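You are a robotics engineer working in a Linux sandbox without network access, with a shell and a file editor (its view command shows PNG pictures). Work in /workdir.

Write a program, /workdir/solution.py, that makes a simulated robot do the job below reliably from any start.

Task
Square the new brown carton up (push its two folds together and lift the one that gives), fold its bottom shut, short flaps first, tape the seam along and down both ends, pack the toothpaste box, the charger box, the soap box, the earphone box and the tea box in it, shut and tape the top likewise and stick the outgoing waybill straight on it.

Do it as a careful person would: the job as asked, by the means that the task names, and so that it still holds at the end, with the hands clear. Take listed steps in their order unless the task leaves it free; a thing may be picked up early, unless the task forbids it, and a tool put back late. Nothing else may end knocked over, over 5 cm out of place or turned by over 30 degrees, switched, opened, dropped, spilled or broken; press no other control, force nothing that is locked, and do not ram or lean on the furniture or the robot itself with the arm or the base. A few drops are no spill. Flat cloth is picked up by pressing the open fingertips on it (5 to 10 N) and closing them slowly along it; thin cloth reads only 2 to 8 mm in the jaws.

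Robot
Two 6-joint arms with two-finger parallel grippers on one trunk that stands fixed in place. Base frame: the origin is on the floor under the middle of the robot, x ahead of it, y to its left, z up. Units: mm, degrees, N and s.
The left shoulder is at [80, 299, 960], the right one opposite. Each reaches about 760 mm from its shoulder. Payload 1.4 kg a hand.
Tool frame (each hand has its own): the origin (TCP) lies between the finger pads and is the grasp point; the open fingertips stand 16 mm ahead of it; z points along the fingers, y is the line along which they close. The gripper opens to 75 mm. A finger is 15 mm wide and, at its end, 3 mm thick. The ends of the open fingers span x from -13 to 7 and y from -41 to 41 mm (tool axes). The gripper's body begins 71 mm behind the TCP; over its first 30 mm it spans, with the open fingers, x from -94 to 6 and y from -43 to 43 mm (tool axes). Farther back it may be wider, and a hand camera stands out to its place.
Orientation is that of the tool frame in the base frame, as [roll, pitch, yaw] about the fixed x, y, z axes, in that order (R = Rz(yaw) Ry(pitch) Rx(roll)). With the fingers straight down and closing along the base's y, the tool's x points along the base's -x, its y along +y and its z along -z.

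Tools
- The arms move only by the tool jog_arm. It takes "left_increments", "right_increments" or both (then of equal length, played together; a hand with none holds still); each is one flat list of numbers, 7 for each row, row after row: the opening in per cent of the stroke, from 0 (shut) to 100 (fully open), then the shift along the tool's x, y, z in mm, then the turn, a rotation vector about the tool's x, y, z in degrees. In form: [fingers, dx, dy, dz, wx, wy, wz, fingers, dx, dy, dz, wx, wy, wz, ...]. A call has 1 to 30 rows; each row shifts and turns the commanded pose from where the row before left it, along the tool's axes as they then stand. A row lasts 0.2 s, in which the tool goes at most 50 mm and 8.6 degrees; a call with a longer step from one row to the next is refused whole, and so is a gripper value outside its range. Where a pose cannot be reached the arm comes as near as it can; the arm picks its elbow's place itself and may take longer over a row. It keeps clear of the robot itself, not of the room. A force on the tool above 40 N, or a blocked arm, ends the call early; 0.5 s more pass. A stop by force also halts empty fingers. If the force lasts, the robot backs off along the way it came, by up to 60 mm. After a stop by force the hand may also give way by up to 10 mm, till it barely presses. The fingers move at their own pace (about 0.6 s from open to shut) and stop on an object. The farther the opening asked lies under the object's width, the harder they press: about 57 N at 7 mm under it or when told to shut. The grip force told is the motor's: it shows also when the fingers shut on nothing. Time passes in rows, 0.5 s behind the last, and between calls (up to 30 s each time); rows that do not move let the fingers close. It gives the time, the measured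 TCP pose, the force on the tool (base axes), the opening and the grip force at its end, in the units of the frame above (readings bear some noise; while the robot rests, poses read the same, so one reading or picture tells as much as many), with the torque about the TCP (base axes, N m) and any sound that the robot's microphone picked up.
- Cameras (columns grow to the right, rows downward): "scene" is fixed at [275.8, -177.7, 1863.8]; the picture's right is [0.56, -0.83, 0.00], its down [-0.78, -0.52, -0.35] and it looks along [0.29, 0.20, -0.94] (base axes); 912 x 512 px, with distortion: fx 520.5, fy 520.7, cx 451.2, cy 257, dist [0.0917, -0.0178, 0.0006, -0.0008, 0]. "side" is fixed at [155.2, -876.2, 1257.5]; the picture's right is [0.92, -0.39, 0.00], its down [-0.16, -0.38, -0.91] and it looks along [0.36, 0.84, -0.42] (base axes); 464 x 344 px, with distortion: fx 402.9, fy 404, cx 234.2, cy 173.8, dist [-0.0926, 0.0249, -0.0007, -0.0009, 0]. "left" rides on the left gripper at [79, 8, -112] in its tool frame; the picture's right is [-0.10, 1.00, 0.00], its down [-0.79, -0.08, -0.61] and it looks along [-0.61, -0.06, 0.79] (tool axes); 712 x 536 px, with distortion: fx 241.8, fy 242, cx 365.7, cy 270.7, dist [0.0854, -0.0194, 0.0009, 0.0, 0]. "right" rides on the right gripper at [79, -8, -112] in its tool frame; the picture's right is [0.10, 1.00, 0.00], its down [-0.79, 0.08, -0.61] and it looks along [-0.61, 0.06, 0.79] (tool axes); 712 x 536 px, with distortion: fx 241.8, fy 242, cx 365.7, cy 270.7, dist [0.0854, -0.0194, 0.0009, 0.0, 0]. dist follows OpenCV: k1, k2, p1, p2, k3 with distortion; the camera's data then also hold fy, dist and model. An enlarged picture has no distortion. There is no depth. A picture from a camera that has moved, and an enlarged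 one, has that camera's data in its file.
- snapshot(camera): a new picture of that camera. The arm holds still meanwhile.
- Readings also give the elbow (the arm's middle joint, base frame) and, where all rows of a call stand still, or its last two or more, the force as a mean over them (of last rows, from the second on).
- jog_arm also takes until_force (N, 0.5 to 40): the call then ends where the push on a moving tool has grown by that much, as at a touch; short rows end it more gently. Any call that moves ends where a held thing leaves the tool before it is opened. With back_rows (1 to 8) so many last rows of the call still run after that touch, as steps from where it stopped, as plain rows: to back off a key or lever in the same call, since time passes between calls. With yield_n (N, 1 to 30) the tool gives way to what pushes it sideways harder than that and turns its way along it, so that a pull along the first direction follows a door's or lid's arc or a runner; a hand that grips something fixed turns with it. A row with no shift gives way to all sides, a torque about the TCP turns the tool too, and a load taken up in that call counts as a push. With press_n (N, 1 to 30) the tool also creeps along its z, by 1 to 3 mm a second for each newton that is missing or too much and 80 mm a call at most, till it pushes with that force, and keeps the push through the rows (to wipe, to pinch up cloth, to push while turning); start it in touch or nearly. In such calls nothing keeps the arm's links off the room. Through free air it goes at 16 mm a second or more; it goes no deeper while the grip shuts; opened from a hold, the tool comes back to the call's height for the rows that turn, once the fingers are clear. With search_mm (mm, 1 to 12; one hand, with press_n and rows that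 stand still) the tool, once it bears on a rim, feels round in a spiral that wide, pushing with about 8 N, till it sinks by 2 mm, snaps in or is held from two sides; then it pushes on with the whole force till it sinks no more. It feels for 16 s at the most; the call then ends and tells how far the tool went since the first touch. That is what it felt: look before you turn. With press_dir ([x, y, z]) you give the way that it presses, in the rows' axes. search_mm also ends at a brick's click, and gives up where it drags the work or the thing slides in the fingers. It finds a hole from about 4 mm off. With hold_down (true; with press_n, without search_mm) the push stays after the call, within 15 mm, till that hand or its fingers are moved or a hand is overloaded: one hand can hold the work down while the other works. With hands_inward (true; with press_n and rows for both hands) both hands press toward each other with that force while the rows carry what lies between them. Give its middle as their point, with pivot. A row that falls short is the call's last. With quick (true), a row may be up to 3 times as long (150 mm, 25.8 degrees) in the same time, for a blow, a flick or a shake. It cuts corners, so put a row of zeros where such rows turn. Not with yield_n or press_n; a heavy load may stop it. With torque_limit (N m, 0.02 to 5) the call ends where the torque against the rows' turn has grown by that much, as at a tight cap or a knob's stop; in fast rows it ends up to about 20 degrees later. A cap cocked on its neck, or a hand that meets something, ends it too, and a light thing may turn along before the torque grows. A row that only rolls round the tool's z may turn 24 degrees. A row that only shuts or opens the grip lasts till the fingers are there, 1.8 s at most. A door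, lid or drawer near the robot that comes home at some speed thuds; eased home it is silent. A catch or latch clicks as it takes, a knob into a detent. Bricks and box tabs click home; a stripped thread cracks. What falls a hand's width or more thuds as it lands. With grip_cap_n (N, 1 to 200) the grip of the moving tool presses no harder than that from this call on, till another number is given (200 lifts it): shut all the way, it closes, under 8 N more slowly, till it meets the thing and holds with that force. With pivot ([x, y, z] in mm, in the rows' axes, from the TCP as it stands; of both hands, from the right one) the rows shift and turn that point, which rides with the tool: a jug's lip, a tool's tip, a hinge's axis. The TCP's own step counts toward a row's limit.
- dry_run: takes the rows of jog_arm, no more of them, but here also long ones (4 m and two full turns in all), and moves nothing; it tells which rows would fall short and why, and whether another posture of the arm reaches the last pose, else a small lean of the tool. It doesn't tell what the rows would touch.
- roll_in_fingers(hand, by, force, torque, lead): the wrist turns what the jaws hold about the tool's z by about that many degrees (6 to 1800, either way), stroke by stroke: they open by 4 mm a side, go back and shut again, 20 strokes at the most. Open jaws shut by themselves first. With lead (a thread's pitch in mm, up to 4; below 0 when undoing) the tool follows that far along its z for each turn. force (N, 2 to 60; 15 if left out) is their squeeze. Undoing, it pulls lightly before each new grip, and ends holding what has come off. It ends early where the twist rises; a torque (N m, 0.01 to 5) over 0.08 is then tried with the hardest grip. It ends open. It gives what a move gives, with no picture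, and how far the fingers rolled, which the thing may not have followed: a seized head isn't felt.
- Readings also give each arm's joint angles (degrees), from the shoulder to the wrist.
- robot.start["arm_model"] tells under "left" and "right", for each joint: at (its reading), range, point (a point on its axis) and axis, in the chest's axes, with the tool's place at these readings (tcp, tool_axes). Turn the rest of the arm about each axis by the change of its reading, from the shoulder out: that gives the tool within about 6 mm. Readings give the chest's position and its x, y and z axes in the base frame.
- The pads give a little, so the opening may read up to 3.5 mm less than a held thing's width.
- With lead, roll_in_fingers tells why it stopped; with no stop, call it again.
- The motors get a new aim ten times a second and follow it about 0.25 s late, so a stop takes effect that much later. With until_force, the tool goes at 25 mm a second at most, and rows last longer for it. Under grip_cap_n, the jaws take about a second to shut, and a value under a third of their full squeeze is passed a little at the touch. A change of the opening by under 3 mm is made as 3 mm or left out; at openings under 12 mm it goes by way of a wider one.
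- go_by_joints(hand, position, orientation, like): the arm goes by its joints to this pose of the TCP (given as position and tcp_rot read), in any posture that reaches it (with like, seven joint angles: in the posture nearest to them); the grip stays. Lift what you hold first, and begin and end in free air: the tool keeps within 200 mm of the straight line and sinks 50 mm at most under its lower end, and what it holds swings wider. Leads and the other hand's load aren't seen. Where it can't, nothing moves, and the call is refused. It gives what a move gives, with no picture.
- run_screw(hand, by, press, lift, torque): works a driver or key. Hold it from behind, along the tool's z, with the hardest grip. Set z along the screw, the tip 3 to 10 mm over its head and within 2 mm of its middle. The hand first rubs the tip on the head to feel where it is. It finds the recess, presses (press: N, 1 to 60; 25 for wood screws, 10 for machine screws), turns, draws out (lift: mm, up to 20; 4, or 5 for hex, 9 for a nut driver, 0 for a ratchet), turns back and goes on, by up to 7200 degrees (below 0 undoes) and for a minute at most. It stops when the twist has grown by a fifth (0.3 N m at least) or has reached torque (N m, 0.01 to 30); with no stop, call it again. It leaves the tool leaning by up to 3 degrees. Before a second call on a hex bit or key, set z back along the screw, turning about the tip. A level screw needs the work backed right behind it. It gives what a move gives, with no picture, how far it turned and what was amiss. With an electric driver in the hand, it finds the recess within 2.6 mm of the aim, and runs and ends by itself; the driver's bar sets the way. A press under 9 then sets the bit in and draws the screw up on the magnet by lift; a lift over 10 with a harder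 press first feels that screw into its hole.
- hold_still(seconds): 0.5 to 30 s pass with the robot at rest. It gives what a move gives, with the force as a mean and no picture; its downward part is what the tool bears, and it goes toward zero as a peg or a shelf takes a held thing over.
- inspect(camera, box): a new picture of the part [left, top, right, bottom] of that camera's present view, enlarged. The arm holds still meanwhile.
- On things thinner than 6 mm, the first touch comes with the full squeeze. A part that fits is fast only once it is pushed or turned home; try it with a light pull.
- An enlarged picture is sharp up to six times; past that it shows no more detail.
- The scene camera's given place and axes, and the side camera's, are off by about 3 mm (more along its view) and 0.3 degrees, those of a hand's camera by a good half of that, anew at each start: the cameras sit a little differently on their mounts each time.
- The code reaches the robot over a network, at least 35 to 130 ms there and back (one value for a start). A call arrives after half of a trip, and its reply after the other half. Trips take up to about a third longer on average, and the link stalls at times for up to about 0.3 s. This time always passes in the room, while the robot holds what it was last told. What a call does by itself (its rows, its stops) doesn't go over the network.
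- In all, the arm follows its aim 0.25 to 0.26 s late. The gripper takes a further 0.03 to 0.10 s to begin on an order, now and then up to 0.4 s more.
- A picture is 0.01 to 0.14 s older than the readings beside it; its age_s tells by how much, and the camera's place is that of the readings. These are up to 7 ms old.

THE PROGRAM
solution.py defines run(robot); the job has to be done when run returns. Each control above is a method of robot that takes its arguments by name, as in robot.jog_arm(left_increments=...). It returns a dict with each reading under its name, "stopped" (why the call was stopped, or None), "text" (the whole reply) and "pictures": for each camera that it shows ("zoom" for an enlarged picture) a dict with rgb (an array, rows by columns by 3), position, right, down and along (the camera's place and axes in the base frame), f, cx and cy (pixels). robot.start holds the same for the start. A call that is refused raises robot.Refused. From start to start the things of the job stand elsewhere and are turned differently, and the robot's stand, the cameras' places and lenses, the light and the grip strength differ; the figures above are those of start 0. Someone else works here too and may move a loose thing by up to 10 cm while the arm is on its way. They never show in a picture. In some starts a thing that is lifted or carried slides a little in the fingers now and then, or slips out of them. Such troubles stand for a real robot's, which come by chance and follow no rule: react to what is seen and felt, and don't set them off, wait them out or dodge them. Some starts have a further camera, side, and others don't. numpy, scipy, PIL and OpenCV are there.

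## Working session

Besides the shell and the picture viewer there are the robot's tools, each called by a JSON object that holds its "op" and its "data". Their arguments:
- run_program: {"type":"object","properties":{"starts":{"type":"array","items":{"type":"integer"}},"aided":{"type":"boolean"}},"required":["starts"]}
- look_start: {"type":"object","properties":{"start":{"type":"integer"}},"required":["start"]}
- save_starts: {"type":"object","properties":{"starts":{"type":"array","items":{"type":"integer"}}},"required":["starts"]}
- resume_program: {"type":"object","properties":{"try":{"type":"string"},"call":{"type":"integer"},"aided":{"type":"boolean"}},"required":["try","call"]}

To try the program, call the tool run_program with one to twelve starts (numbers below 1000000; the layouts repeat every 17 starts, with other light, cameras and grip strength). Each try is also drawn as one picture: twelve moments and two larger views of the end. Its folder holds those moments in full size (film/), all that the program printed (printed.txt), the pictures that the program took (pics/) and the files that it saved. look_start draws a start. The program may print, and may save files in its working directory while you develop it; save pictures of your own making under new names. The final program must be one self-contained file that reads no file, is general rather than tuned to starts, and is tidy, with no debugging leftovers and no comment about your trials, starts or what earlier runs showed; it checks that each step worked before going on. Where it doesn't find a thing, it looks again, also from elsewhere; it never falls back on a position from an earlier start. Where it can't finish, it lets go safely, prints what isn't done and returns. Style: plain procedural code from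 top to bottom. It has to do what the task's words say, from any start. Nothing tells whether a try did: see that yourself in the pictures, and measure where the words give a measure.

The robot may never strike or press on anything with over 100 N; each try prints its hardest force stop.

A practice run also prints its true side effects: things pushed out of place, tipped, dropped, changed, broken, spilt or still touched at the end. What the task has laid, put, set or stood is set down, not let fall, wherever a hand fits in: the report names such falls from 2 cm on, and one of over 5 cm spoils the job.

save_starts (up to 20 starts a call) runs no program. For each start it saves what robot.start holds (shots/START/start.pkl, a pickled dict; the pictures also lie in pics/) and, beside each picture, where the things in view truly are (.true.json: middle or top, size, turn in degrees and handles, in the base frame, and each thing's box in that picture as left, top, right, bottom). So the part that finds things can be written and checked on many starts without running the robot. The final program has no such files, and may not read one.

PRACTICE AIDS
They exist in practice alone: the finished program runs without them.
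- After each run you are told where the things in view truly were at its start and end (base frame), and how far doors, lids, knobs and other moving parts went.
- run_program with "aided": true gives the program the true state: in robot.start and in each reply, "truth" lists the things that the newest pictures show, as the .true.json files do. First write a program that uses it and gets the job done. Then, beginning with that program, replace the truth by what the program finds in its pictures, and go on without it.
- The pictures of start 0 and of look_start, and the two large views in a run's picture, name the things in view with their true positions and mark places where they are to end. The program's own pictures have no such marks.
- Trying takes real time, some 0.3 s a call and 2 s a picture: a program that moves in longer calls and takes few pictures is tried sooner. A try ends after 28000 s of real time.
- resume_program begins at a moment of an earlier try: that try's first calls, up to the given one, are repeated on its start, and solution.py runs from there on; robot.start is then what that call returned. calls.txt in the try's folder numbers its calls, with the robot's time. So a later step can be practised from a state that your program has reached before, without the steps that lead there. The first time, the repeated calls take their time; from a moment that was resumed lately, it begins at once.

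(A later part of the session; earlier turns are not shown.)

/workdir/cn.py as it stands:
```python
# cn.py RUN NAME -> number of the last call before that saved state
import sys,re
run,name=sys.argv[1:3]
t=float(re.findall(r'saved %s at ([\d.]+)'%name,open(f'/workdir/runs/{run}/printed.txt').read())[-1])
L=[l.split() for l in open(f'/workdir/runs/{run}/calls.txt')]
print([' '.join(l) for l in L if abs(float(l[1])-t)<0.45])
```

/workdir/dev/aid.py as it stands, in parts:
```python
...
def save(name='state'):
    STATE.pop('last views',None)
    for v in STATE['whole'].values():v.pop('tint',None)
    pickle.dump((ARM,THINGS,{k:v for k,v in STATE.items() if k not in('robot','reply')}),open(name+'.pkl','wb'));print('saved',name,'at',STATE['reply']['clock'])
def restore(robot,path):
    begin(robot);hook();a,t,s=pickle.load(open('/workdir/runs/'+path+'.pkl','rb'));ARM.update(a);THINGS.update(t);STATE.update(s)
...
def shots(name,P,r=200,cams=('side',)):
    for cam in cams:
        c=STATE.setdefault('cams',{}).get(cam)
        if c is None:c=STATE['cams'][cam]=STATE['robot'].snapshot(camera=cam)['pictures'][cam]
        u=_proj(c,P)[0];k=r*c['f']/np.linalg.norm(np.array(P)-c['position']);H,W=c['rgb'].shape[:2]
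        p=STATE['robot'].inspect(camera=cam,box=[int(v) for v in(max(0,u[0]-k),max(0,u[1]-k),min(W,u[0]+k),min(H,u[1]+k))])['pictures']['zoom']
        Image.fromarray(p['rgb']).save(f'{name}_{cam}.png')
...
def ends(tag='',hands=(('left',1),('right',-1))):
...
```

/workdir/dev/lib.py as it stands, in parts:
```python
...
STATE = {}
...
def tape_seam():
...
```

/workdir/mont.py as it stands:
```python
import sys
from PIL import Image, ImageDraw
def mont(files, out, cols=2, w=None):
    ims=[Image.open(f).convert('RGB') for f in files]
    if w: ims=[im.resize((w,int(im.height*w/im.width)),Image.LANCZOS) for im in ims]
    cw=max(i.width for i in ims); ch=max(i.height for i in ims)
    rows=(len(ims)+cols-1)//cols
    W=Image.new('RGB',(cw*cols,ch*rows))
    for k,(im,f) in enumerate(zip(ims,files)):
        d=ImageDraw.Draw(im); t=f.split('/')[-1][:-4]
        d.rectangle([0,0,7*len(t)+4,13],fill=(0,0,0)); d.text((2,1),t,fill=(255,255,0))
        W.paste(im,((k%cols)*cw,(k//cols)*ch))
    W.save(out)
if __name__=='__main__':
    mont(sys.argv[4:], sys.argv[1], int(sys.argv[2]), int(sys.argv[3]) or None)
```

{"op": "resume_program", "data": {"try": "097_start0", "call": 897, "aided": true}}

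```text
start 0: the program ran to its end; ended at 1290 s after 118 calls; force stops 0; side effects: none; picture: runs/098_start0/film.png
truly, at the start (base frame, mm): new brown carton middle [505.0, 99.0, 752.0], turned -68.0 degrees; toothpaste box middle [484.0, 305.0, 767.0], turned -7.0 degrees; new brown carton inside top [463.0, 82.0, 828.0], turned -68.0 degrees; charger box middle [617.0, 342.0, 767.0], turned -9.0 degrees; soap box middle [493.0, 398.0, 765.0], turned 154.0 degrees; earphone box middle [725.0, 379.0, 764.0], turned 6.0 degrees; tea box middle [676.0, 196.0, 770.0], turned 105.0 degrees; outgoing waybill middle [545.0, -448.0, 825.0], turned -69.0 degrees; new brown carton front bottom flap middle [422.0, 66.0, 752.0], turned to 0.0 degrees (shut 90.0, open 0.0); new brown carton left bottom flap middle [413.0, 100.0, 758.0], turned to 0.0 degrees (shut 90.0, open 0.0); new brown carton back bottom flap middle [478.0, -74.0, 761.0], turned to 0.0 degrees (shut 90.0, open 0.0); new brown carton left wall middle [492.0, 131.0, 758.0], turned to 2.0 degrees (shut 90.0, open 0.0); new brown carton right bottom flap middle [495.0, -105.0, 754.0], turned to -0.0 degrees (shut 90.0, open 0.0); door lever middle [189.0, 572.0, 1021.0], turned to -0.0 degrees (shut 0.0, open 40.0); new brown carton left top flap middle [571.0, 163.0, 758.0], turned to 0.0 degrees (shut 90.0, open 0.0); new brown carton back wall middle [560.0, -41.0, 761.0], turned to 178.0 degrees (shut 90.0, open 0.0)
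truly, at the end (base frame, mm): new brown carton middle [472.0, 31.0, 802.0], turned -38.0 degrees; toothpaste box middle [468.0, -21.0, 774.0], turned -36.0 degrees; soap box middle [463.0, -100.0, 772.0], turned 142.0 degrees; earphone box middle [424.0, -71.0, 802.0], turned 143.0 degrees; tea box middle [463.0, -25.0, 811.0], turned 143.0 degrees; outgoing waybill middle [545.0, -448.0, 825.0], turned -69.0 degrees; door lever middle [189.0, 572.0, 1021.0], turned to -0.0 degrees (shut 0.0, open 40.0); blue tape gun middle [405.0, -308.0, 779.0], turned -69.0 degrees; new brown carton back top flap middle [402.0, -70.0, 876.0], turned to 52.8 degrees (shut 90.0, open 0.0); new brown carton back wall middle [384.0, -95.0, 802.0], turned to 92.5 degrees (shut 90.0, open 0.0); new brown carton left wall middle [339.0, 36.0, 802.0], turned to 87.5 degrees (shut 90.0, open 0.0); new brown carton left top flap middle [371.0, 14.0, 849.0], turned to 90.3 degrees (shut 90.0, open 0.0); new brown carton right top flap middle [486.0, -78.0, 850.0], turned to 88.7 degrees (shut 90.0, open 0.0); new brown carton back bottom flap middle [407.0, -64.0, 752.0], turned to 90.0 degrees (shut 90.0, open 0.0); door middle [-100.0, 572.0, 999.0], turned to 0.0 degrees (shut 0.0, open 100.0); new brown carton front top flap middle [454.0, 7.0, 876.0], turned to 53.3 degrees (shut 90.0, open 0.0)
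truly, parts that move: new brown carton front bottom flap turns from 90 (shut) to 0 (open) degrees: 0 at the start, 0 to 90.1 on the way, 90 at the end; new brown carton left bottom flap turns from 90 (shut) to 0 (open) degrees: 0 at the start, 0 to 89.8 on the way, 89.7 at the end; new brown carton back bottom flap turns from 90 (shut) to 0 (open) degrees: 0 at the start, 0 to 90 on the way, 90 at the end; new brown carton left wall turns from 90 (shut) to 0 (open) degrees: 2 at the start, 2 to 87.5 on the way, 87.5 at the end; new brown carton right bottom flap turns from 90 (shut) to 0 (open) degrees: -0 at the start, -0 to 89.8 on the way, 89.7 at the end; door lever turns from 0 (shut) to 40 (open) degrees: -0 at the start, -0 to -0 on the way, -0 at the end; new brown carton left top flap turns from 90 (shut) to 0 (open) degrees: 0 at the start, -0.5 to 151.1 on the way, 90.3 at the end; new brown carton back wall turns from 90 (shut) to 0 (open) degrees: 178 at the start, 92.5 to 178 on the way, 92.5 at the end
 0] [ 0 -1 -2] [ 2 -6 -4] give 41 13
flap 1 88 th 92.5 [426 -38 803] az 140 xz -1 Z [  0   1 100] fl [90 94  1  0] [ 0  0 -2] [ 3 -5 -2] give 49 25
flap 1 92 th 92.5 [426 -38 803] az 140 xz -1 Z [  0   1 100] fl [90 99  1  0] [ 0  0 -2] [ 0  2 -3] give 51 22
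lock th 92.5 [425 -38 802] az 140 xz -0 Z [  0   1 100] fl [90 98  1 19] [-1  0 -4] [ 0  4 -3] give 78 23
lock th 92.5 [427 -36 802] az 141 xz -1 Z [  0   1 100] fl [90 98  1 40] [ 0  0 -4] [-2  3 -3] give 69 23
lock th 92.5 [431 -32 802] az 142 xz -0 Z [  0   1 100] fl [ 90 101   1  62] [ 2  1 -5] [-3  1 -5] give 49 20
  found [420. -38.] 142.3 90.5 [90. 90.  0. 35. 90. 90. 90. 90.] 1.0
rest th 92.5 [428 -33 802] az 142 xz 0 Z [  0   1 100] fl [90 82  1 62] [-5  0 -1] [-2  5  1] give 6 7
saved shorts at 1230.0
fold a flap 22 (np.int64(0), np.int64(27))
   apart [19, 27, 28]
pinched 2.6 th 92.5 [429 -32 802] az 142 xz -0 Z [  0   0 100] fl [90 82  0 34] [-1 -1  0] [1 0 0] give 8 6
flap 3 36 th 92.5 [428 -33 802] az 142 xz -0 Z [  0   0 100] fl [90 86  1 60] [-13   1 -16] [3 1 0] give 29 37
flap 3 49 th 92.5 [428 -32 802] az 142 xz 0 Z [  0   0 100] fl [90 87  1 68] [ -9   5 -14] [3 1 0] give 26 28
flap 3 62 th 92.5 [428 -32 802] az 142 xz 0 Z [  0   0 100] fl [90 88  0 74] [-5  6 -9] [ 2  0 -1] give 28 20
flap 3 75 th 92.5 [429 -32 802] az 142 xz -0 Z [  0   1 100] fl [90 89  0 84] [-1  1 -5] [ 2 -1 -1] give 28 15
flap 3 88 th 92.5 [429 -32 802] az 142 xz -0 Z [  0   1 100] fl [90 90  0 89] [ 7 -3  3] [ 1 -1 -1] give 38 19
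fold a flap 13 7
   apart [17, 11]
flap 2 36 th 92.5 [429 -32 802] az 142 xz -0 Z [  0   0 100] fl [90 90 44 90] [ 2 -7  2] [ 0 -2 -6] give 55 18
flap 2 49 th 92.5 [429 -32 802] az 142 xz -0 Z [  0   0 100] fl [90 90 57 90] [ 2 -7  2] [-2 -4 -6] give 53 16
flap 2 62 th 92.5 [428 -32 802] az 142 xz -0 Z [  0   0 100] fl [90 90 72 90] [ 3 -6  1] [-2 -5 -7] give 53 18
flap 2 75 th 92.5 [428 -32 802] az 142 xz 0 Z [  0   0 100] fl [90 90 87 90] [ 6 -3  1] [-4 -6 -9] give 54 27
flap 2 75 th 92.5 [428 -32 802] az 142 xz 0 Z [  0   0 100] fl [90 90 89 90] [ 4 -2  1] [ -4  -5 -10] give 55 19
flap 2 75 th 92.5 [428 -32 802] az 142 xz 0 Z [  0   0 100] fl [90 90 88 90] [2 0 1] [-3 -3 -8] give 55 14
flap 2 88 th 92.5 [428 -32 802] az 142 xz 0 Z [  0   0 100] fl [90 90 90 90] [2 2 1] [-4 -3  1] give 55 27
  found [420. -37.] 142.3 90.5 [90. 90. 48. 53. 90. 90. 90. 90.] 0.99
rest th 92.5 [428 -32 802] az 143 xz 0 Z [  0   1 100] fl [90 89 53 53] [-6 -1 -3] [2 5 5] give 3 7
saved folded at 1288.5
```

```bash
cd /workdir; python3 cn.py 098_start0 folded;  cat > solution.py <<'E'
import sys; sys.path.insert(0,'/workdir/dev')
from aid import *
def run(robot):
    restore(robot,'098_start0/folded')
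    try:
        tape_seam()
        save('taped')
        ends()
    finally:
        shots('packed',STATE['carton']['pose'][:3,3],170,('scene','side'))
E
```

```text
['1008 1288.5 s jog_arm', '1009 1288.6 s inspect', '1010 1288.9 s snapshot']
```

{"op": "resume_program", "data": {"try": "098_start0", "call": 1010, "aided": true}}

```text
start 0: the program ran to its end; ended at 1430 s after 100 calls; force stops 0; side effects: none; picture: runs/099_start0/film.png
truly, at the start (base frame, mm): new brown carton middle [505.0, 99.0, 752.0], turned -68.0 degrees; toothpaste box middle [484.0, 305.0, 767.0], turned -7.0 degrees; new brown carton inside top [463.0, 82.0, 828.0], turned -68.0 degrees; charger box middle [617.0, 342.0, 767.0], turned -9.0 degrees; soap box middle [493.0, 398.0, 765.0], turned 154.0 degrees; earphone box middle [725.0, 379.0, 764.0], turned 6.0 degrees; tea box middle [676.0, 196.0, 770.0], turned 105.0 degrees; outgoing waybill middle [545.0, -448.0, 825.0], turned -69.0 degrees; new brown carton front bottom flap middle [422.0, 66.0, 752.0], turned to 0.0 degrees (shut 90.0, open 0.0); new brown carton left bottom flap middle [413.0, 100.0, 758.0], turned to 0.0 degrees (shut 90.0, open 0.0); new brown carton back bottom flap middle [478.0, -74.0, 761.0], turned to 0.0 degrees (shut 90.0, open 0.0); new brown carton left wall middle [492.0, 131.0, 758.0], turned to 2.0 degrees (shut 90.0, open 0.0); new brown carton right bottom flap middle [495.0, -105.0, 754.0], turned to -0.0 degrees (shut 90.0, open 0.0); door lever middle [189.0, 572.0, 1021.0], turned to -0.0 degrees (shut 0.0, open 40.0); new brown carton left top flap middle [571.0, 163.0, 758.0], turned to 0.0 degrees (shut 90.0, open 0.0); new brown carton back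 wall middle [560.0, -41.0, 761.0], turned to 178.0 degrees (shut 90.0, open 0.0)
truly, at the end (base frame, mm): new brown carton middle [472.0, 31.0, 802.0], turned -38.0 degrees; outgoing waybill middle [545.0, -448.0, 825.0], turned -69.0 degrees; door lever middle [189.0, 572.0, 1021.0], turned to -0.0 degrees (shut 0.0, open 40.0); blue tape gun middle [405.0, -310.0, 779.0], turned -69.0 degrees; new brown carton back wall middle [384.0, -95.0, 802.0], turned to 92.5 degrees (shut 90.0, open 0.0); new brown carton back top flap middle [407.0, -65.0, 853.0], turned to 90.2 degrees (shut 90.0, open 0.0); new brown carton left wall middle [339.0, 36.0, 802.0], turned to 87.5 degrees (shut 90.0, open 0.0); new brown carton left top flap middle [371.0, 14.0, 849.0], turned to 90.3 degrees (shut 90.0, open 0.0); new brown carton right top flap middle [486.0, -78.0, 849.0], turned to 90.0 degrees (shut 90.0, open 0.0); new brown carton back bottom flap middle [407.0, -65.0, 752.0], turned to 90.0 degrees (shut 90.0, open 0.0); door middle [-100.0, 572.0, 999.0], turned to 0.0 degrees (shut 0.0, open 100.0); new brown carton front top flap middle [449.0, 1.0, 853.0], turned to 90.3 degrees (shut 90.0, open 0.0); new brown carton right wall middle [517.0, -100.0, 802.0], turned to 87.5 degrees (shut 90.0, open 0.0); new brown carton left bottom flap middle [371.0, 14.0, 755.0], turned to 89.7 degrees (shut 90.0, open 0.0)
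truly, parts that move: new brown carton front bottom flap turns from 90 (shut) to 0 (open) degrees: 0 at the start, 0 to 90 on the way, 90 at the end; new brown carton left bottom flap turns from 90 (shut) to 0 (open) degrees: 0 at the start, 0 to 89.7 on the way, 89.7 at the end; new brown carton back bottom flap turns from 90 (shut) to 0 (open) degrees: 0 at the start, 0 to 90 on the way, 90 at the end; new brown carton left wall turns from 90 (shut) to 0 (open) degrees: 2 at the start, 2 to 87.5 on the way, 87.5 at the end; new brown carton right bottom flap turns from 90 (shut) to 0 (open) degrees: -0 at the start, -0 to 89.7 on the way, 89.7 at the end; door lever turns from 0 (shut) to 40 (open) degrees: -0 at the start, -0 to -0 on the way, -0 at the end; new brown carton left top flap turns from 90 (shut) to 0 (open) degrees: 0 at the start, 0 to 90.5 on the way, 90.3 at the end; new brown carton back wall turns from 90 (shut) to 0 (open) degrees: 178 at the start, 92.5 to 178 on the way, 92.5 at the end
  near gun 0.49 [3. 1.] 0
hold the gun 29 5
  near gun 0.45 [1. 0.] 0
  gap 21.8 [-0.9 -0.9  0.2]
hold the seam 68 45
held th 92.5 [428 -32 801] az 143 xz 0 Z [  0   0 100] fl [90 90 90 89] [-12  12 -13] [ 1 -2  1] give 121 22
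saved gun at 1317.8
  roll [-139.    6.  -53.] 0
  roll [-120.    4.  -49.] 0
  roll [-117.    3.  -50.] 0  rip, snap, rip
  roll [-117.    5.  -32.] 0  snap, rip
  roll [-118.    6.  -14.] 0  rip
  roll [-120.    6.   -3.] 0
  roll [-114.    5.    9.] 0
  roll [-100.    7.   16.] 0
  roll [-94.   5.  16.] 2
  roll [-92.   8.  13.] 3  rip
  roll [-92.   8.  11.] 4
  roll [-81.   8.  11.] 9  rip
  roll [-53.   6.  10.] 13  rip
first part th 92.5 [428 -32 801] az 143 xz 0 Z [  0   0 100] fl [90 90 90 90] [-12  11 -13] [ 3 -3  0] give 121 37
hold the lid 35 712
  roll [-20.   5.  10.] 22  rip
  roll [9. 8. 9.] 29  rip
  roll [34.  5.  8.] 35  rip
  roll [63.  5.  8.] 42  rip
  roll [95.  4.  8.] 49  rip
second part th 92.5 [428 -32 801] az 143 xz 0 Z [  0   0 100] fl [90 90 90 90] [-1  2 -4] [0 1 0] give 73 24
saved edge at 1363.0
  roll [110.   2.  10.] 52  rip
  roll [120.   1.  10.] 52
  roll [140.  -2.   3.] 54
  roll [145.   0.  -3.] 54
  roll [144.   1. -14.] 54
  roll [132.   2. -15.] 54
  roll [129.   4. -15.] 54  rip
  roll [127.   6. -15.] 54
  roll [128.   4. -23.] 54  rip
  roll [128.   3. -37.] 54
  roll [128.   4. -50.] 54  rip
  roll [128.   6. -61.] 54  snap, rip
far wall th 92.5 [428 -32 801] az 143 xz 0 Z [  0   0 100] fl [90 90 90 90] [-2  2 -4] [ 0 -1  3] give 81 43
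  roll [137.   1. -58.] 54
  roll [156.   2. -53.] 45
  roll [191.   4. -23.] 35
  roll [206.   4.  12.] 30  snap
  roll [206.   3.  47.] 30
cut th 92.5 [428 -32 801] az 143 xz 0 Z [  0   0 100] fl [90 90 90 90] [0 1 0] [-4  6 -3] give 8 33
  found [420. -37.] 142.3 91.3 [90. 90. 90. 90. 90. 90. 90. 90.] 0.96
taped th 92.5 [428 -32 801] az 143 xz 0 Z [  0   0 100] fl [90 90 90 90] [-7 -1 -1] [-2  4  1] give 3 4
saved taped at 1410.1
```

```bash
cd /workdir && ls runs/099_start0 && python3 mont.py view/m.png 2 700 runs/099_start0/end_left.png runs/099_start0/end_right.png runs/099_start0/packed_scene.png runs/099_start0/packed_side.png && wc -l src/*.py && cat solution.py
```

```text
calls.txt
edge.pkl
end_left.png
end_right.png
film
film.png
gun.pkl
packed_scene.png
packed_side.png
pics
printed.txt
solution.py
taped.pkl
  106 src/a_base.py
  361 src/b_arm.py
   66 src/c_carton.py
   74 src/c_room.py
  157 src/d_see.py
  300 src/e_find.py
  260 src/g_open.py
  188 src/h_flaps.py
   82 src/i_pick.py
  152 src/j_tape.py
   99 src/k_pack.py
 1845 total
import sys; sys.path.insert(0,'/workdir/dev')
from aid import *
def run(robot):
    restore(robot,'098_start0/folded')
    try:
        tape_seam()
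        save('taped')
        ends()
    finally:
        shots('packed',STATE['carton']['pose'][:3,3],170,('scene','side'))
```

View /workdir/view/m.png

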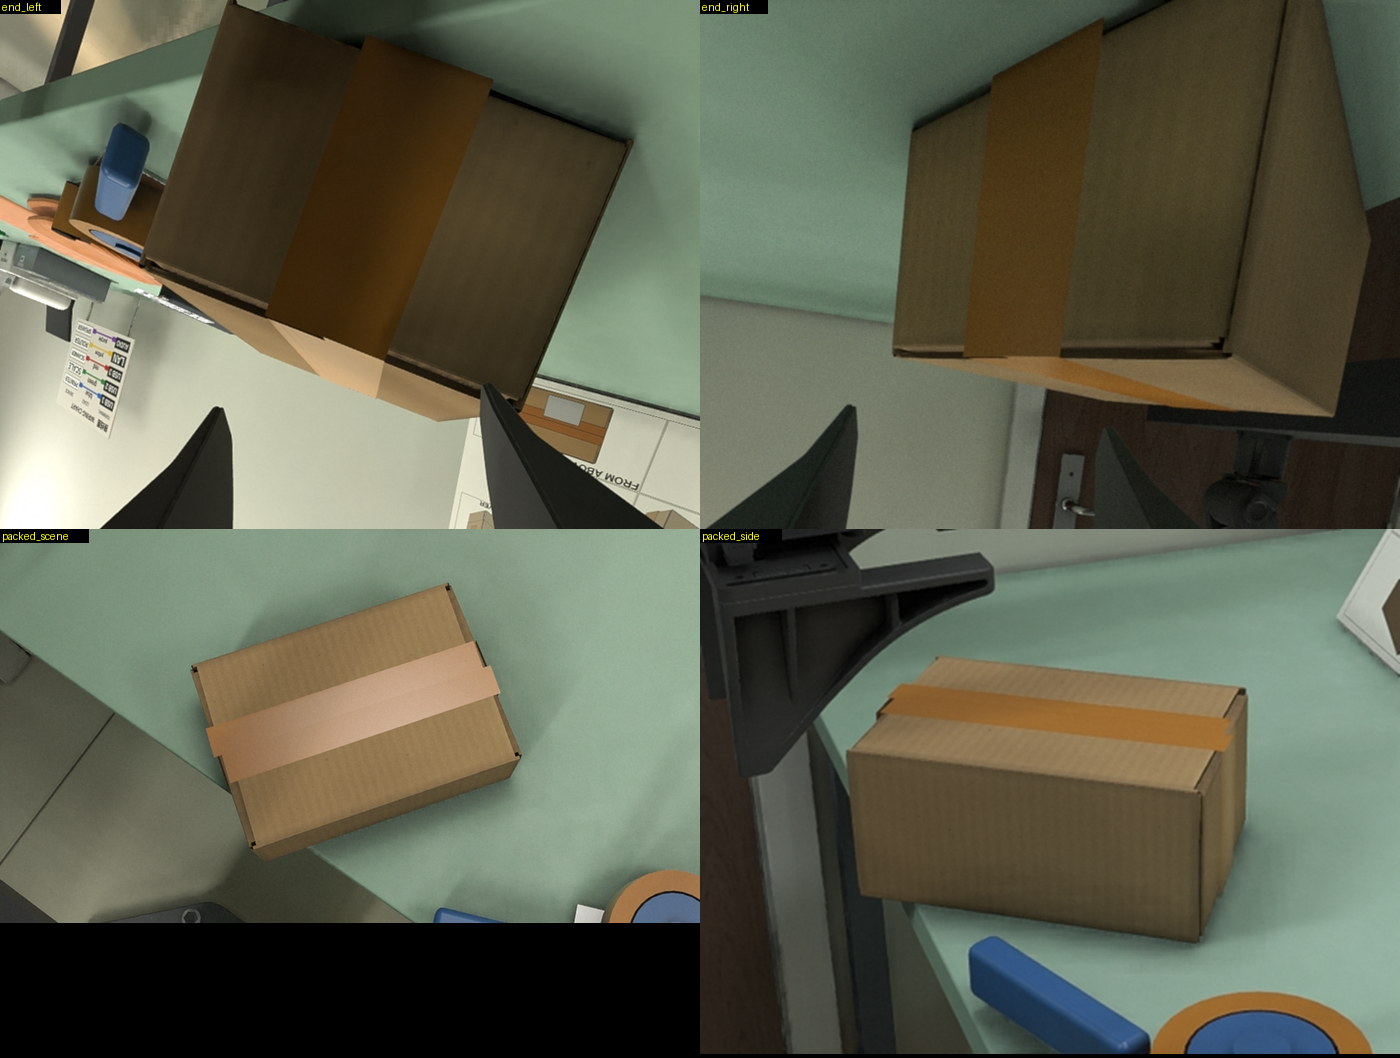

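```bash
cd /workdir && cat src/a_base.py src/b_arm.py
```

```text
"""Squares up a carton, tapes its bottom, packs five boxes, tapes its top and labels it.

Units are mm, degrees and N. A pose is a 4 x 4 matrix in the base frame.
"""
import cv2
import numpy as np
from scipy.optimize import least_squares
from scipy.spatial.transform import Rotation

HANDS = ('left', 'right')
SIDE = {'left': 1.0, 'right': -1.0}
X, Y, Z = np.eye(3)
STATE = {}
ARM = {}


# ---------------------------------------------------------------- geometry

def rot(axis, degrees):
    a = np.asarray(axis, float) / np.linalg.norm(axis)
    k = np.array([[0, -a[2], a[1]], [a[2], 0, -a[0]], [-a[1], a[0], 0]])
    return np.eye(3) + sin(degrees) * k + (1 - cos(degrees)) * k @ k


def sin(degrees):
    return np.sin(np.radians(degrees))


def cos(degrees):
    return np.cos(np.radians(degrees))


def wrap(degrees, period=360):
    return (degrees + period / 2) % period - period / 2


def heading(vector):
    return np.degrees(np.arctan2(vector[1], vector[0]))


def unit(vector):
    return vector / (np.linalg.norm(vector, axis=-1, keepdims=True) + 1e-12)


def pose(position, turn=np.eye(3)):
    T = np.eye(4)
    T[:3, :3], T[:3, 3] = turn, position
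    return T


def shift(x=0.0, y=0.0, z=0.0):
    return pose([x, y, z])


def inv(T):
    return pose(-T[:3, :3].T @ T[:3, 3], T[:3, :3].T)


def xf(T, points):
    return np.asarray(points) @ T[:3, :3].T + T[:3, 3]


def to_vector(R):
    return np.degrees(Rotation.from_matrix(R).as_rotvec())


def from_vector(w):
    return Rotation.from_rotvec(np.radians(w)).as_matrix()


def axes(z, y):
    """The rotation with this z axis whose y axis lies as near to y as it can."""
    z = unit(np.asarray(z, float))
    y = unit(y - z * (y @ z))
    return np.array([np.cross(y, z), y, z]).T


def lean(towards=0.0, tilt=0.0, spin=0.0):
    """Fingers tilted from straight down towards a heading, then spun about their own axis."""
    return rot(Z, towards) @ rot(Y, -tilt) @ np.diag([-1.0, 1, -1]) @ rot(Z, spin)


def placed(point, turn, at):
    """The pose with this rotation that brings its own point `at` to `point`."""
    return pose(np.asarray(point, float) - turn @ at, turn)


def blend(A, B, t, at=np.zeros(3)):
    turn = A[:3, :3] @ from_vector(to_vector(A[:3, :3].T @ B[:3, :3]) * t)
    return placed(xf(A, at) * (1 - t) + xf(B, at) * t, turn, at)


def rows_between(A, B, step, turn):
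    angle = np.degrees(np.arccos(np.clip((np.sum(A[:3, :3] * B[:3, :3]) - 1) / 2, -1, 1)))
    return max(np.linalg.norm(B[:3, 3] - A[:3, 3]) / step, angle / turn)


def block(middle, yaw, size):
    """An obstacle: its middle, its axes and its half sizes."""
    return np.array(middle, float), rot(Z, yaw), np.array(size) / 2


def fail(why):
    raise RuntimeError(why)


# ---------------------------------------------------------------- the arms' model

LOW = np.array([-148.0, -88, 28, -88, 2, -118])
HIGH = np.array([173.0, 118, 170, 88, 178, 118])
UPRIGHT = np.array([0.0, 0, 90, 0, 90, 0])
STIFFNESS = np.radians([80.0, 80, 80, 10, 10, 10])      # N m per degree
FRICTION = np.array([0.22, 0.78, 0.62, 0.72, 0.5, 0.4])  # degrees by which a joint trails
TIP = np.array([-3.0, 0, 16])


def joint_lines(hand):
    s, y = SIDE[hand], 300 * SIDE[hand]
    points = np.array([[60, y, 960], [80, y, 960], [80, y, 1224], [325, y, 1284], [399, y, 1284], [434.3, y, 1284]])
    lines = np.array([[0, 0, -s], [0, 1, 0], [0, 1, 0], [0, 1, 0], [0, 0, s], [-s, 0, 0]])
    cross = np.array([np.cross(a, np.eye(3)).T for a in lines])
    return points, lines, cross, pose([565.3, y, 1240], rot(Y, 90))


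JOINTS = {hand: joint_lines(hand) for hand in HANDS}


def links(hand, q):
    """How each link has moved from the upright posture, and the tool's pose; q may be many."""
    points, _, cross, tool = JOINTS[hand]
    t = np.radians(np.asarray(q) - UPRIGHT)[..., None, None]
    M = np.zeros(t.shape[:-2] + (4, 4))
    M[..., :3, :3] = np.eye(3) + np.sin(t) * cross + (1 - np.cos(t)) * (cross @ cross)
    M[..., :3, 3] = points - (M[..., :3, :3] @ points[:, :, None])[..., 0]
    M[..., 3, 3] = 1
    for j in range(1, 6):
        M[..., j, :, :] = M[..., j - 1, :, :] @ M[..., j, :, :]
    return M, M[..., 5, :, :] @ tool


def levers(hand, q):
    """The tool's pose, and a point on each joint's axis and its direction."""
    points, lines = JOINTS[hand][:2]
    M, T = links(hand, q)
    return T, (M[:, :3, :3] @ points[:, :, None])[..., 0] + M[:, :3, 3], (M[:, :3, :3] @ lines[:, :, None])[..., 0]


def torques(hand, q, loads):
    """Joint torques with which points of the tool exert these forces."""
    T, points, lines = levers(hand, q)
    return sum((np.sum(lines * np.cross(xf(T, at) - points, force), 1) / 1000 for force, at in loads), np.zeros(6))


def tool_pose(hand, q, errors=None):
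    """Where the tool truly is at these joint readings, given the arm's calibrated errors."""
    errors = ARM[hand]['errors'] if errors is None else errors
    T, _, lines = levers(hand, q + errors[:6])
    return pose(T[:3, 3], from_vector(errors[6:9] @ lines[3:]) @ T[:3, :3])


def posture(hand, T):
    """The joint angles at which an ideal arm has its tool at T; T may be many. Out of reach, the elbow is straight."""
    side, R = SIDE[hand], T[..., :3, :3]
    x, y, z = np.moveaxis(T[..., :3, 3] + R @ [-44, 0, -166.3] - [60, 300 * side, 960], -1, 0)
    swing = np.arctan2(y, x)[..., None]
    ahead = np.cos(swing) * R[..., 0, :] + np.sin(swing) * R[..., 1, :]
    across = np.cos(swing) * R[..., 1, :] - np.sin(swing) * R[..., 0, :]
    pitch = wrap(np.degrees(np.arctan2(-R[..., 2, 2], ahead[..., 2])) - 45) + 45
    out, up = np.hypot(x, y) - 20 - 74 * cos(pitch), z + 74 * sin(pitch)
    bend = np.degrees(np.arccos(np.clip((out ** 2 + up ** 2 - 264 ** 2 - 252.24 ** 2) / (2 * 264 * 252.24), -1, 1)))
    shoulder = np.degrees(np.arctan2(out, up) - np.arctan2(252.24 * sin(bend), 264 + 252.24 * cos(bend)))
    return np.stack([-side * np.degrees(swing[..., 0]), shoulder, bend + 13.76, pitch - shoulder - bend + 76.24,
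                     90 + side * np.degrees(np.arcsin(np.clip(across[..., 2], -1, 1))),
                     -side * np.degrees(np.arctan2(across[..., 0], across[..., 1]))], -1)


def solve(hand, T):
    """The joint readings that truly bring the tool to T."""
    ideal = T
    for _ in range(3):
        q = posture(hand, ideal) - ARM[hand]['errors'][:6]
        ideal = pose(T[:3, 3], links(hand, q + ARM[hand]['errors'][:6])[1][:3, :3] @ tool_pose(hand, q)[:3, :3].T @ T[:3, :3])
    return q


def margin(q):
    """How far the joints stay from their limits; q may be many."""
    return np.minimum(q - LOW, HIGH - q).min(-1)


def eased(hand, T, tip=TIP):
    """The pose T, with the fingers leaned away from the shoulder about their tips as far as the wrist needs; T may be many."""
    poses, angles = np.reshape(T, (-1, 4, 4)), np.arange(0, 25, 3)
    tips = poses[:, :3] @ np.r_[tip, 1]
    pivots = unit(np.cross(tips - JOINTS[hand][0][0], Z))
    tries = np.array([poses] * len(angles))
    tries[..., :3, :3] = [from_vector(pivots * angle) @ poses[:, :3, :3] for angle in angles]
    tries[..., :3, 3] = tips - tries[..., :3, :3] @ tip
    best = np.argmax(np.minimum(margin(posture(hand, tries)), 14) - angles[:, None] / 20, 0)
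    return tries[best, np.arange(len(poses))].reshape(np.shape(T))


def lifted(hand, by, T=None):
    """The pose so far above T, or else above the hand's present aim."""
    return eased(hand, shift(z=by) @ (ARM[hand]['aim'] if T is None else T))


# ---------------------------------------------------------------- keeping clear

def hand_balls(gap):
    """Balls (x, y, z, radius in the tool frame) that fill the fingers, the gripper, its camera and the wrist."""
    balls = [(x, y, z, 22) for x in (-74, -44, -14) for y in (-24, 24) for z in (-92, -116)]
    balls += [(x, y, z, 9) for x in (-87, -1) for y in (-36, 36) for z in (-78, -96)]
    balls += [(79, 0, -118, 22), (50, 0, -122, 12), (20, 0, -126, 12), (-44, 0, -140, 38), (-44, 0, -170, 42)]
    for z in (12, 0, -14, -28, -44, -60):
        r = max(4, 1.5 + 0.13 * (16 - z))
        for x in np.arange(7 - r, r - 13 - 0.9 * (12 - z), -1.7 * r):
            balls += [(x, side * (gap / 2 + r - 2), z, r) for side in (-1, 1)]
    return np.array(balls, float)


def arm_balls(hand, q, gap, held=None):
    """For each posture the balls' middles, then their radii, and the leeway that the fingertips get."""
    M, T = links(hand, np.atleast_2d(q))
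    tool = hand_balls(gap) if held is None else np.r_[hand_balls(gap), held]
    points = JOINTS[hand][0]
    parts = [(T, tool[:, :3]), (M[:, 3], points[4:5] + 64 * Z), (M[:, 2], np.linspace(points[2], points[3], 6)),
             (M[:, 1], np.linspace(points[1], points[2], 5)[2:4])]
    middles = np.concatenate([p @ F[:, :3, :3].transpose(0, 2, 1) + F[:, None, :3, 3] for F, p in parts], 1)
    leeway = np.zeros(middles.shape[1])
    leeway[:len(hand_balls(gap))] = np.clip(34 - 0.45 * (16 - hand_balls(gap)[:, 2]), 0, None)
    return middles.astype('f4'), np.r_[tool[:, 3], 37, np.full(8, 42.0)], leeway


def as_obstacle(hand, q, gap, held=None):
    middles, radii, _ = arm_balls(hand, q, gap, held)
    keep = (radii > 11) | (np.arange(len(radii)) % 5 == 0)
    return middles[:, keep].reshape(-1, 3), np.tile(np.maximum(radii[keep], 10), len(middles))


def clearance(hand, q, blocks, gap, held=None, other=None, working=False):
    """For each posture, how far the arm and what it holds stay from the blocks and the other arm."""
    middles, radii, leeway = arm_balls(hand, q, gap, held)
    far = np.full(middles.shape[:2], 1e3, 'f4')
    for middle, turn, half in blocks:
        x, y, z = np.abs((middles - np.float32(middle)) @ np.float32(turn)).transpose(2, 0, 1) - np.float32(half)[:, None, None]
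        outside = np.sqrt(np.maximum(x, 0) ** 2 + np.maximum(y, 0) ** 2 + np.maximum(z, 0) ** 2)
        far = np.minimum(far, outside + np.minimum(np.maximum(np.maximum(x, y), z), 0))
    if other is not None:
        squares = (middles ** 2).sum(2)[..., None] - 2 * middles @ other[0].T + (other[0] ** 2).sum(1)
        far = np.minimum(far, (np.sqrt(np.maximum(squares, 0)) - other[1]).min(2) - 15)
    return (far - radii + leeway * working).min(1)


def rate(hand, ways, blocks, gap, held=None, other=None):
    """For each way, a row of tool poses, the least of its joints' margin and its clearance."""
    q = posture(hand, np.array(ways))
    score = 1.5 * margin(q).min(1)
    for k in range(q.shape[1]):
        good = score > 0
        if good.any():
            score[good] = np.minimum(score[good], clearance(hand, q[good, k], blocks, gap, held, other, True))
    return score


def other_hand(hand):
    return HANDS[hand == 'left']


def other_arm(hand):
    other = other_hand(hand)
    return as_obstacle(other, joints(other), finger_gap(other), ARM[other]['held'])


def route(hand, start, end, blocks, gap, room=28):
    """Postures from start to end between which the joints can move evenly without touching anything."""
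    other, held = other_arm(hand), ARM[hand]['held']
    weights = np.array([7, 7, 6, 4, 3, 1.5])

    def far(q):
        return clearance(hand, q, blocks, gap, held, other)

    def length(step):
        return np.linalg.norm(step * weights, axis=-1)

    def free(a, b):
        q = np.linspace(a, b, int(length(b - a) / 15) + 2)
        need = np.minimum(ends[0] + 0.08 * length(q - start), ends[1] + 0.08 * length(q - end)) - 3
        return (far(q) >= np.minimum(room, need)).all()

    ends = far(np.array([start, end]))
    if free(start, end):
        return [start, end]
    chance = np.random.default_rng(1)
    t = chance.random((600, 1))
    vias = start * (1 - t) + end * t + chance.normal(size=(600, 6)) * chance.uniform(4, 35, (600, 1))
    vias = np.clip(vias, LOW + 5, HIGH - 5)
    vias = vias[far(vias) > room]
    outward, inward = [], []
    for via in vias[np.argsort(length(vias - start) + length(vias - end))][:200]:
        out, home = free(start, via), free(via, end)
        if out and home:
            return [start, via, end]
        outward += [via] * bool(out)
        inward += [via] * bool(home)
    for a in outward[:14]:
        for b in inward[:14]:
            if free(a, b):
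                return [start, a, b, end]
    return route(hand, start, end, blocks, gap, room / 2) if room > 10 else fail(f'no clear way for the {hand} arm')


# ---------------------------------------------------------------- moving

def note(reply):
    if 'left_position' in reply:
        STATE['reply'] = reply
    STATE['heard'] += [line for line in reply.get('text', '').split('\n') if line.startswith('heard')]
    return reply


def reading(hand):
    reply = STATE['reply']
    return pose(reply[hand + '_position'], Rotation.from_euler('xyz', reply[hand + '_tcp_rot'], degrees=True).as_matrix())


def joints(hand):
    return posture(hand, reading(hand))


def where(hand):
    return tool_pose(hand, joints(hand))


def finger_gap(hand):
    return STATE['reply'][hand + '_finger_gap']


def take_stock(hand):
    """Makes the place where the arm stands its aim, as the robot does after a stop."""
    ARM[hand].update(sent=reading(hand), q=joints(hand), aim=where(hand), force=np.zeros(3), way=np.zeros(6), trim=np.zeros(6))


def begin(robot):
    STATE.update({'robot': robot, 'heard': [], 'whole': {}, 'table colour': {}, 'scene error': np.zeros(6)})
    note(robot.start if 'left_position' in robot.start else robot.hold_still(seconds=0.5))
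    for hand in HANDS:
        ARM[hand] = dict(errors=np.zeros(12), opening=100.0, point=TIP, weight=[], held=None)
        take_stock(hand)


def command(hand, q, force=np.zeros(3)):
    """The pose to ask of the soft arm so that it reaches q and exerts this force there."""
    arm = ARM[hand]
    arm['way'] = np.clip(arm['way'] + (q - arm['q']) / 0.15, -1, 1)
    arm['q'], arm['force'] = q, force
    give = torques(hand, q, arm['weight'] + [(force, arm['point'])]) / STIFFNESS
    return links(hand, np.clip(q + give + FRICTION * arm['way'] + arm['trim'], LOW + 0.5, HIGH - 0.5))[1]


def send(tracks, openings=None, **options):
    """Plays rows of commanded poses, for one hand or both. Tells whether they all ran."""
    last = {hand: ARM[hand]['sent'] for hand in tracks}
    rows = []
    for k in range(len(next(iter(tracks.values())))):
        parts = int(max(rows_between(last[hand], tracks[hand][k], 49, 8.4) for hand in tracks)) + 1
        rows += [{hand: blend(last[hand], tracks[hand][k], (i + 1) / parts) for hand in tracks} for i in range(parts)]
        last = rows[-1]
    for hand, opening in (openings or {}).items():
        ARM[hand]['opening'] = float(opening)
    for first in range(0, len(rows), 30):
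        increments = {hand + '_increments': [] for hand in tracks}
        for row in rows[first:first + 30]:
            for hand, T in row.items():
                step = inv(ARM[hand]['sent']) @ T
                increments[hand + '_increments'] += [ARM[hand]['opening'], *step[:3, 3].tolist(), *to_vector(step[:3, :3]).tolist()]
                ARM[hand]['sent'] = T
        reply = note(STATE['robot'].jog_arm(**increments, **options))
        if reply['stopped'] or 'out of reach' in reply['text']:
            print('cut short:', reply['stopped'] or [line for line in reply['text'].split('\n') if 'out of reach' in line])
            for hand in tracks:
                take_stock(hand)
            return False
    return True


def follow(step=25, turn=6, openings=None, **ways):
    """Moves the hands together in straight lines through their stations: poses, or (pose, force to exert)."""
    ways = {hand: way if isinstance(way, list) else [way] for hand, way in ways.items()}
    tracks = {hand: [] for hand in ways}
    for k in range(max(map(len, ways.values()))):
        goals = {hand: way[min(k, len(way) - 1)] for hand, way in ways.items()}
        goals = {hand: goal if isinstance(goal, tuple) else (goal, np.zeros(3)) for hand, goal in goals.items()}
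        rows = int(max(max(rows_between(ARM[hand]['aim'], T, step, turn), np.linalg.norm(force - ARM[hand]['force']) * 4 / step)
                       for hand, (T, force) in goals.items())) + 1
        for hand, (T, force) in goals.items():
            arm = ARM[hand]
            before = arm['force']
            for t in np.arange(1, rows + 1) / rows:
                q = solve(hand, blend(arm['aim'], T, t, arm['point']))
                if margin(q) < -4:
                    for moved in ways:
                        take_stock(moved)
                    fail(f'the {hand} arm cannot reach {T[:3, 3].round()}')
                tracks[hand].append(command(hand, q, before * (1 - t) + np.asarray(force) * t))
            arm['aim'] = T
    return send(tracks, openings)


def travel(hand, T, blocks, opening=None):
    """Takes the hand to T through free air, by a way that keeps clear of the blocks and the other arm."""
    arm = ARM[hand]
    end = solve(hand, T)
    if margin(end) < -1:
        fail(f'the {hand} arm cannot reach {T[:3, 3].round()}')
    way = route(hand, arm['q'], end, blocks, max(finger_gap(hand), 0.75 * (opening or 0)))
    pace = (38, 6.5) if arm['held'] is None else (28, 5)
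    track = []
    arm['trim'] = arm['trim'] * bool(arm['weight'])
    for a, b in zip(way, way[1:]):
        poses = links(hand, np.linspace(a, b, 21))[1]
        rows = int(20 * max(rows_between(A, B, *pace) for A, B in zip(poses, poses[1:]))) + 1
        track += [command(hand, q) for q in np.linspace(a, b, rows + 1)[1:]]
    arm['aim'] = T
    return send({hand: track}, None if opening is None else {hand: opening})


def fingers(rows=3, **openings):
    return send({hand: [ARM[hand]['sent']] * rows for hand in openings}, openings)


def off_aim(hand):
    """How far the hand's working point stands from where it should."""
    arm = ARM[hand]
    return xf(where(hand), arm['point']) - xf(arm['aim'], arm['point'])


def trim(hand, against=None, gain=1.0, turning=True):
    """Learns from the readings how far the arm stays off its aim, except along what it presses against."""
    arm = ARM[hand]
    free = arm['aim'] if turning else shift(*-off_aim(hand)) @ where(hand)
    free = free if against is None else pose(against * (off_aim(hand) @ against)) @ free
    error = solve(hand, free) - joints(hand)
    arm['trim'] = np.clip(arm['trim'] + gain * error, -7, 7)
    return error


def relax(hand):
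    ARM[hand]['trim'] = np.zeros(6)


def settle(*hands, within=1.5):
    """Corrects the hands, in free air, until they stand where they should."""
    for _ in range(3):
        off = [hand for hand in hands if np.linalg.norm(off_aim(hand)) > within]
        if not off:
            return
        for hand in off:
            error = trim(hand)
            ARM[hand]['way'] = np.where(np.abs(error) > 0.12, np.sign(error), ARM[hand]['way'])
        send({hand: [command(hand, ARM[hand]['q'], ARM[hand]['force'])] for hand in off})


def wait(seconds):
    note(STATE['robot'].hold_still(seconds=seconds))
```

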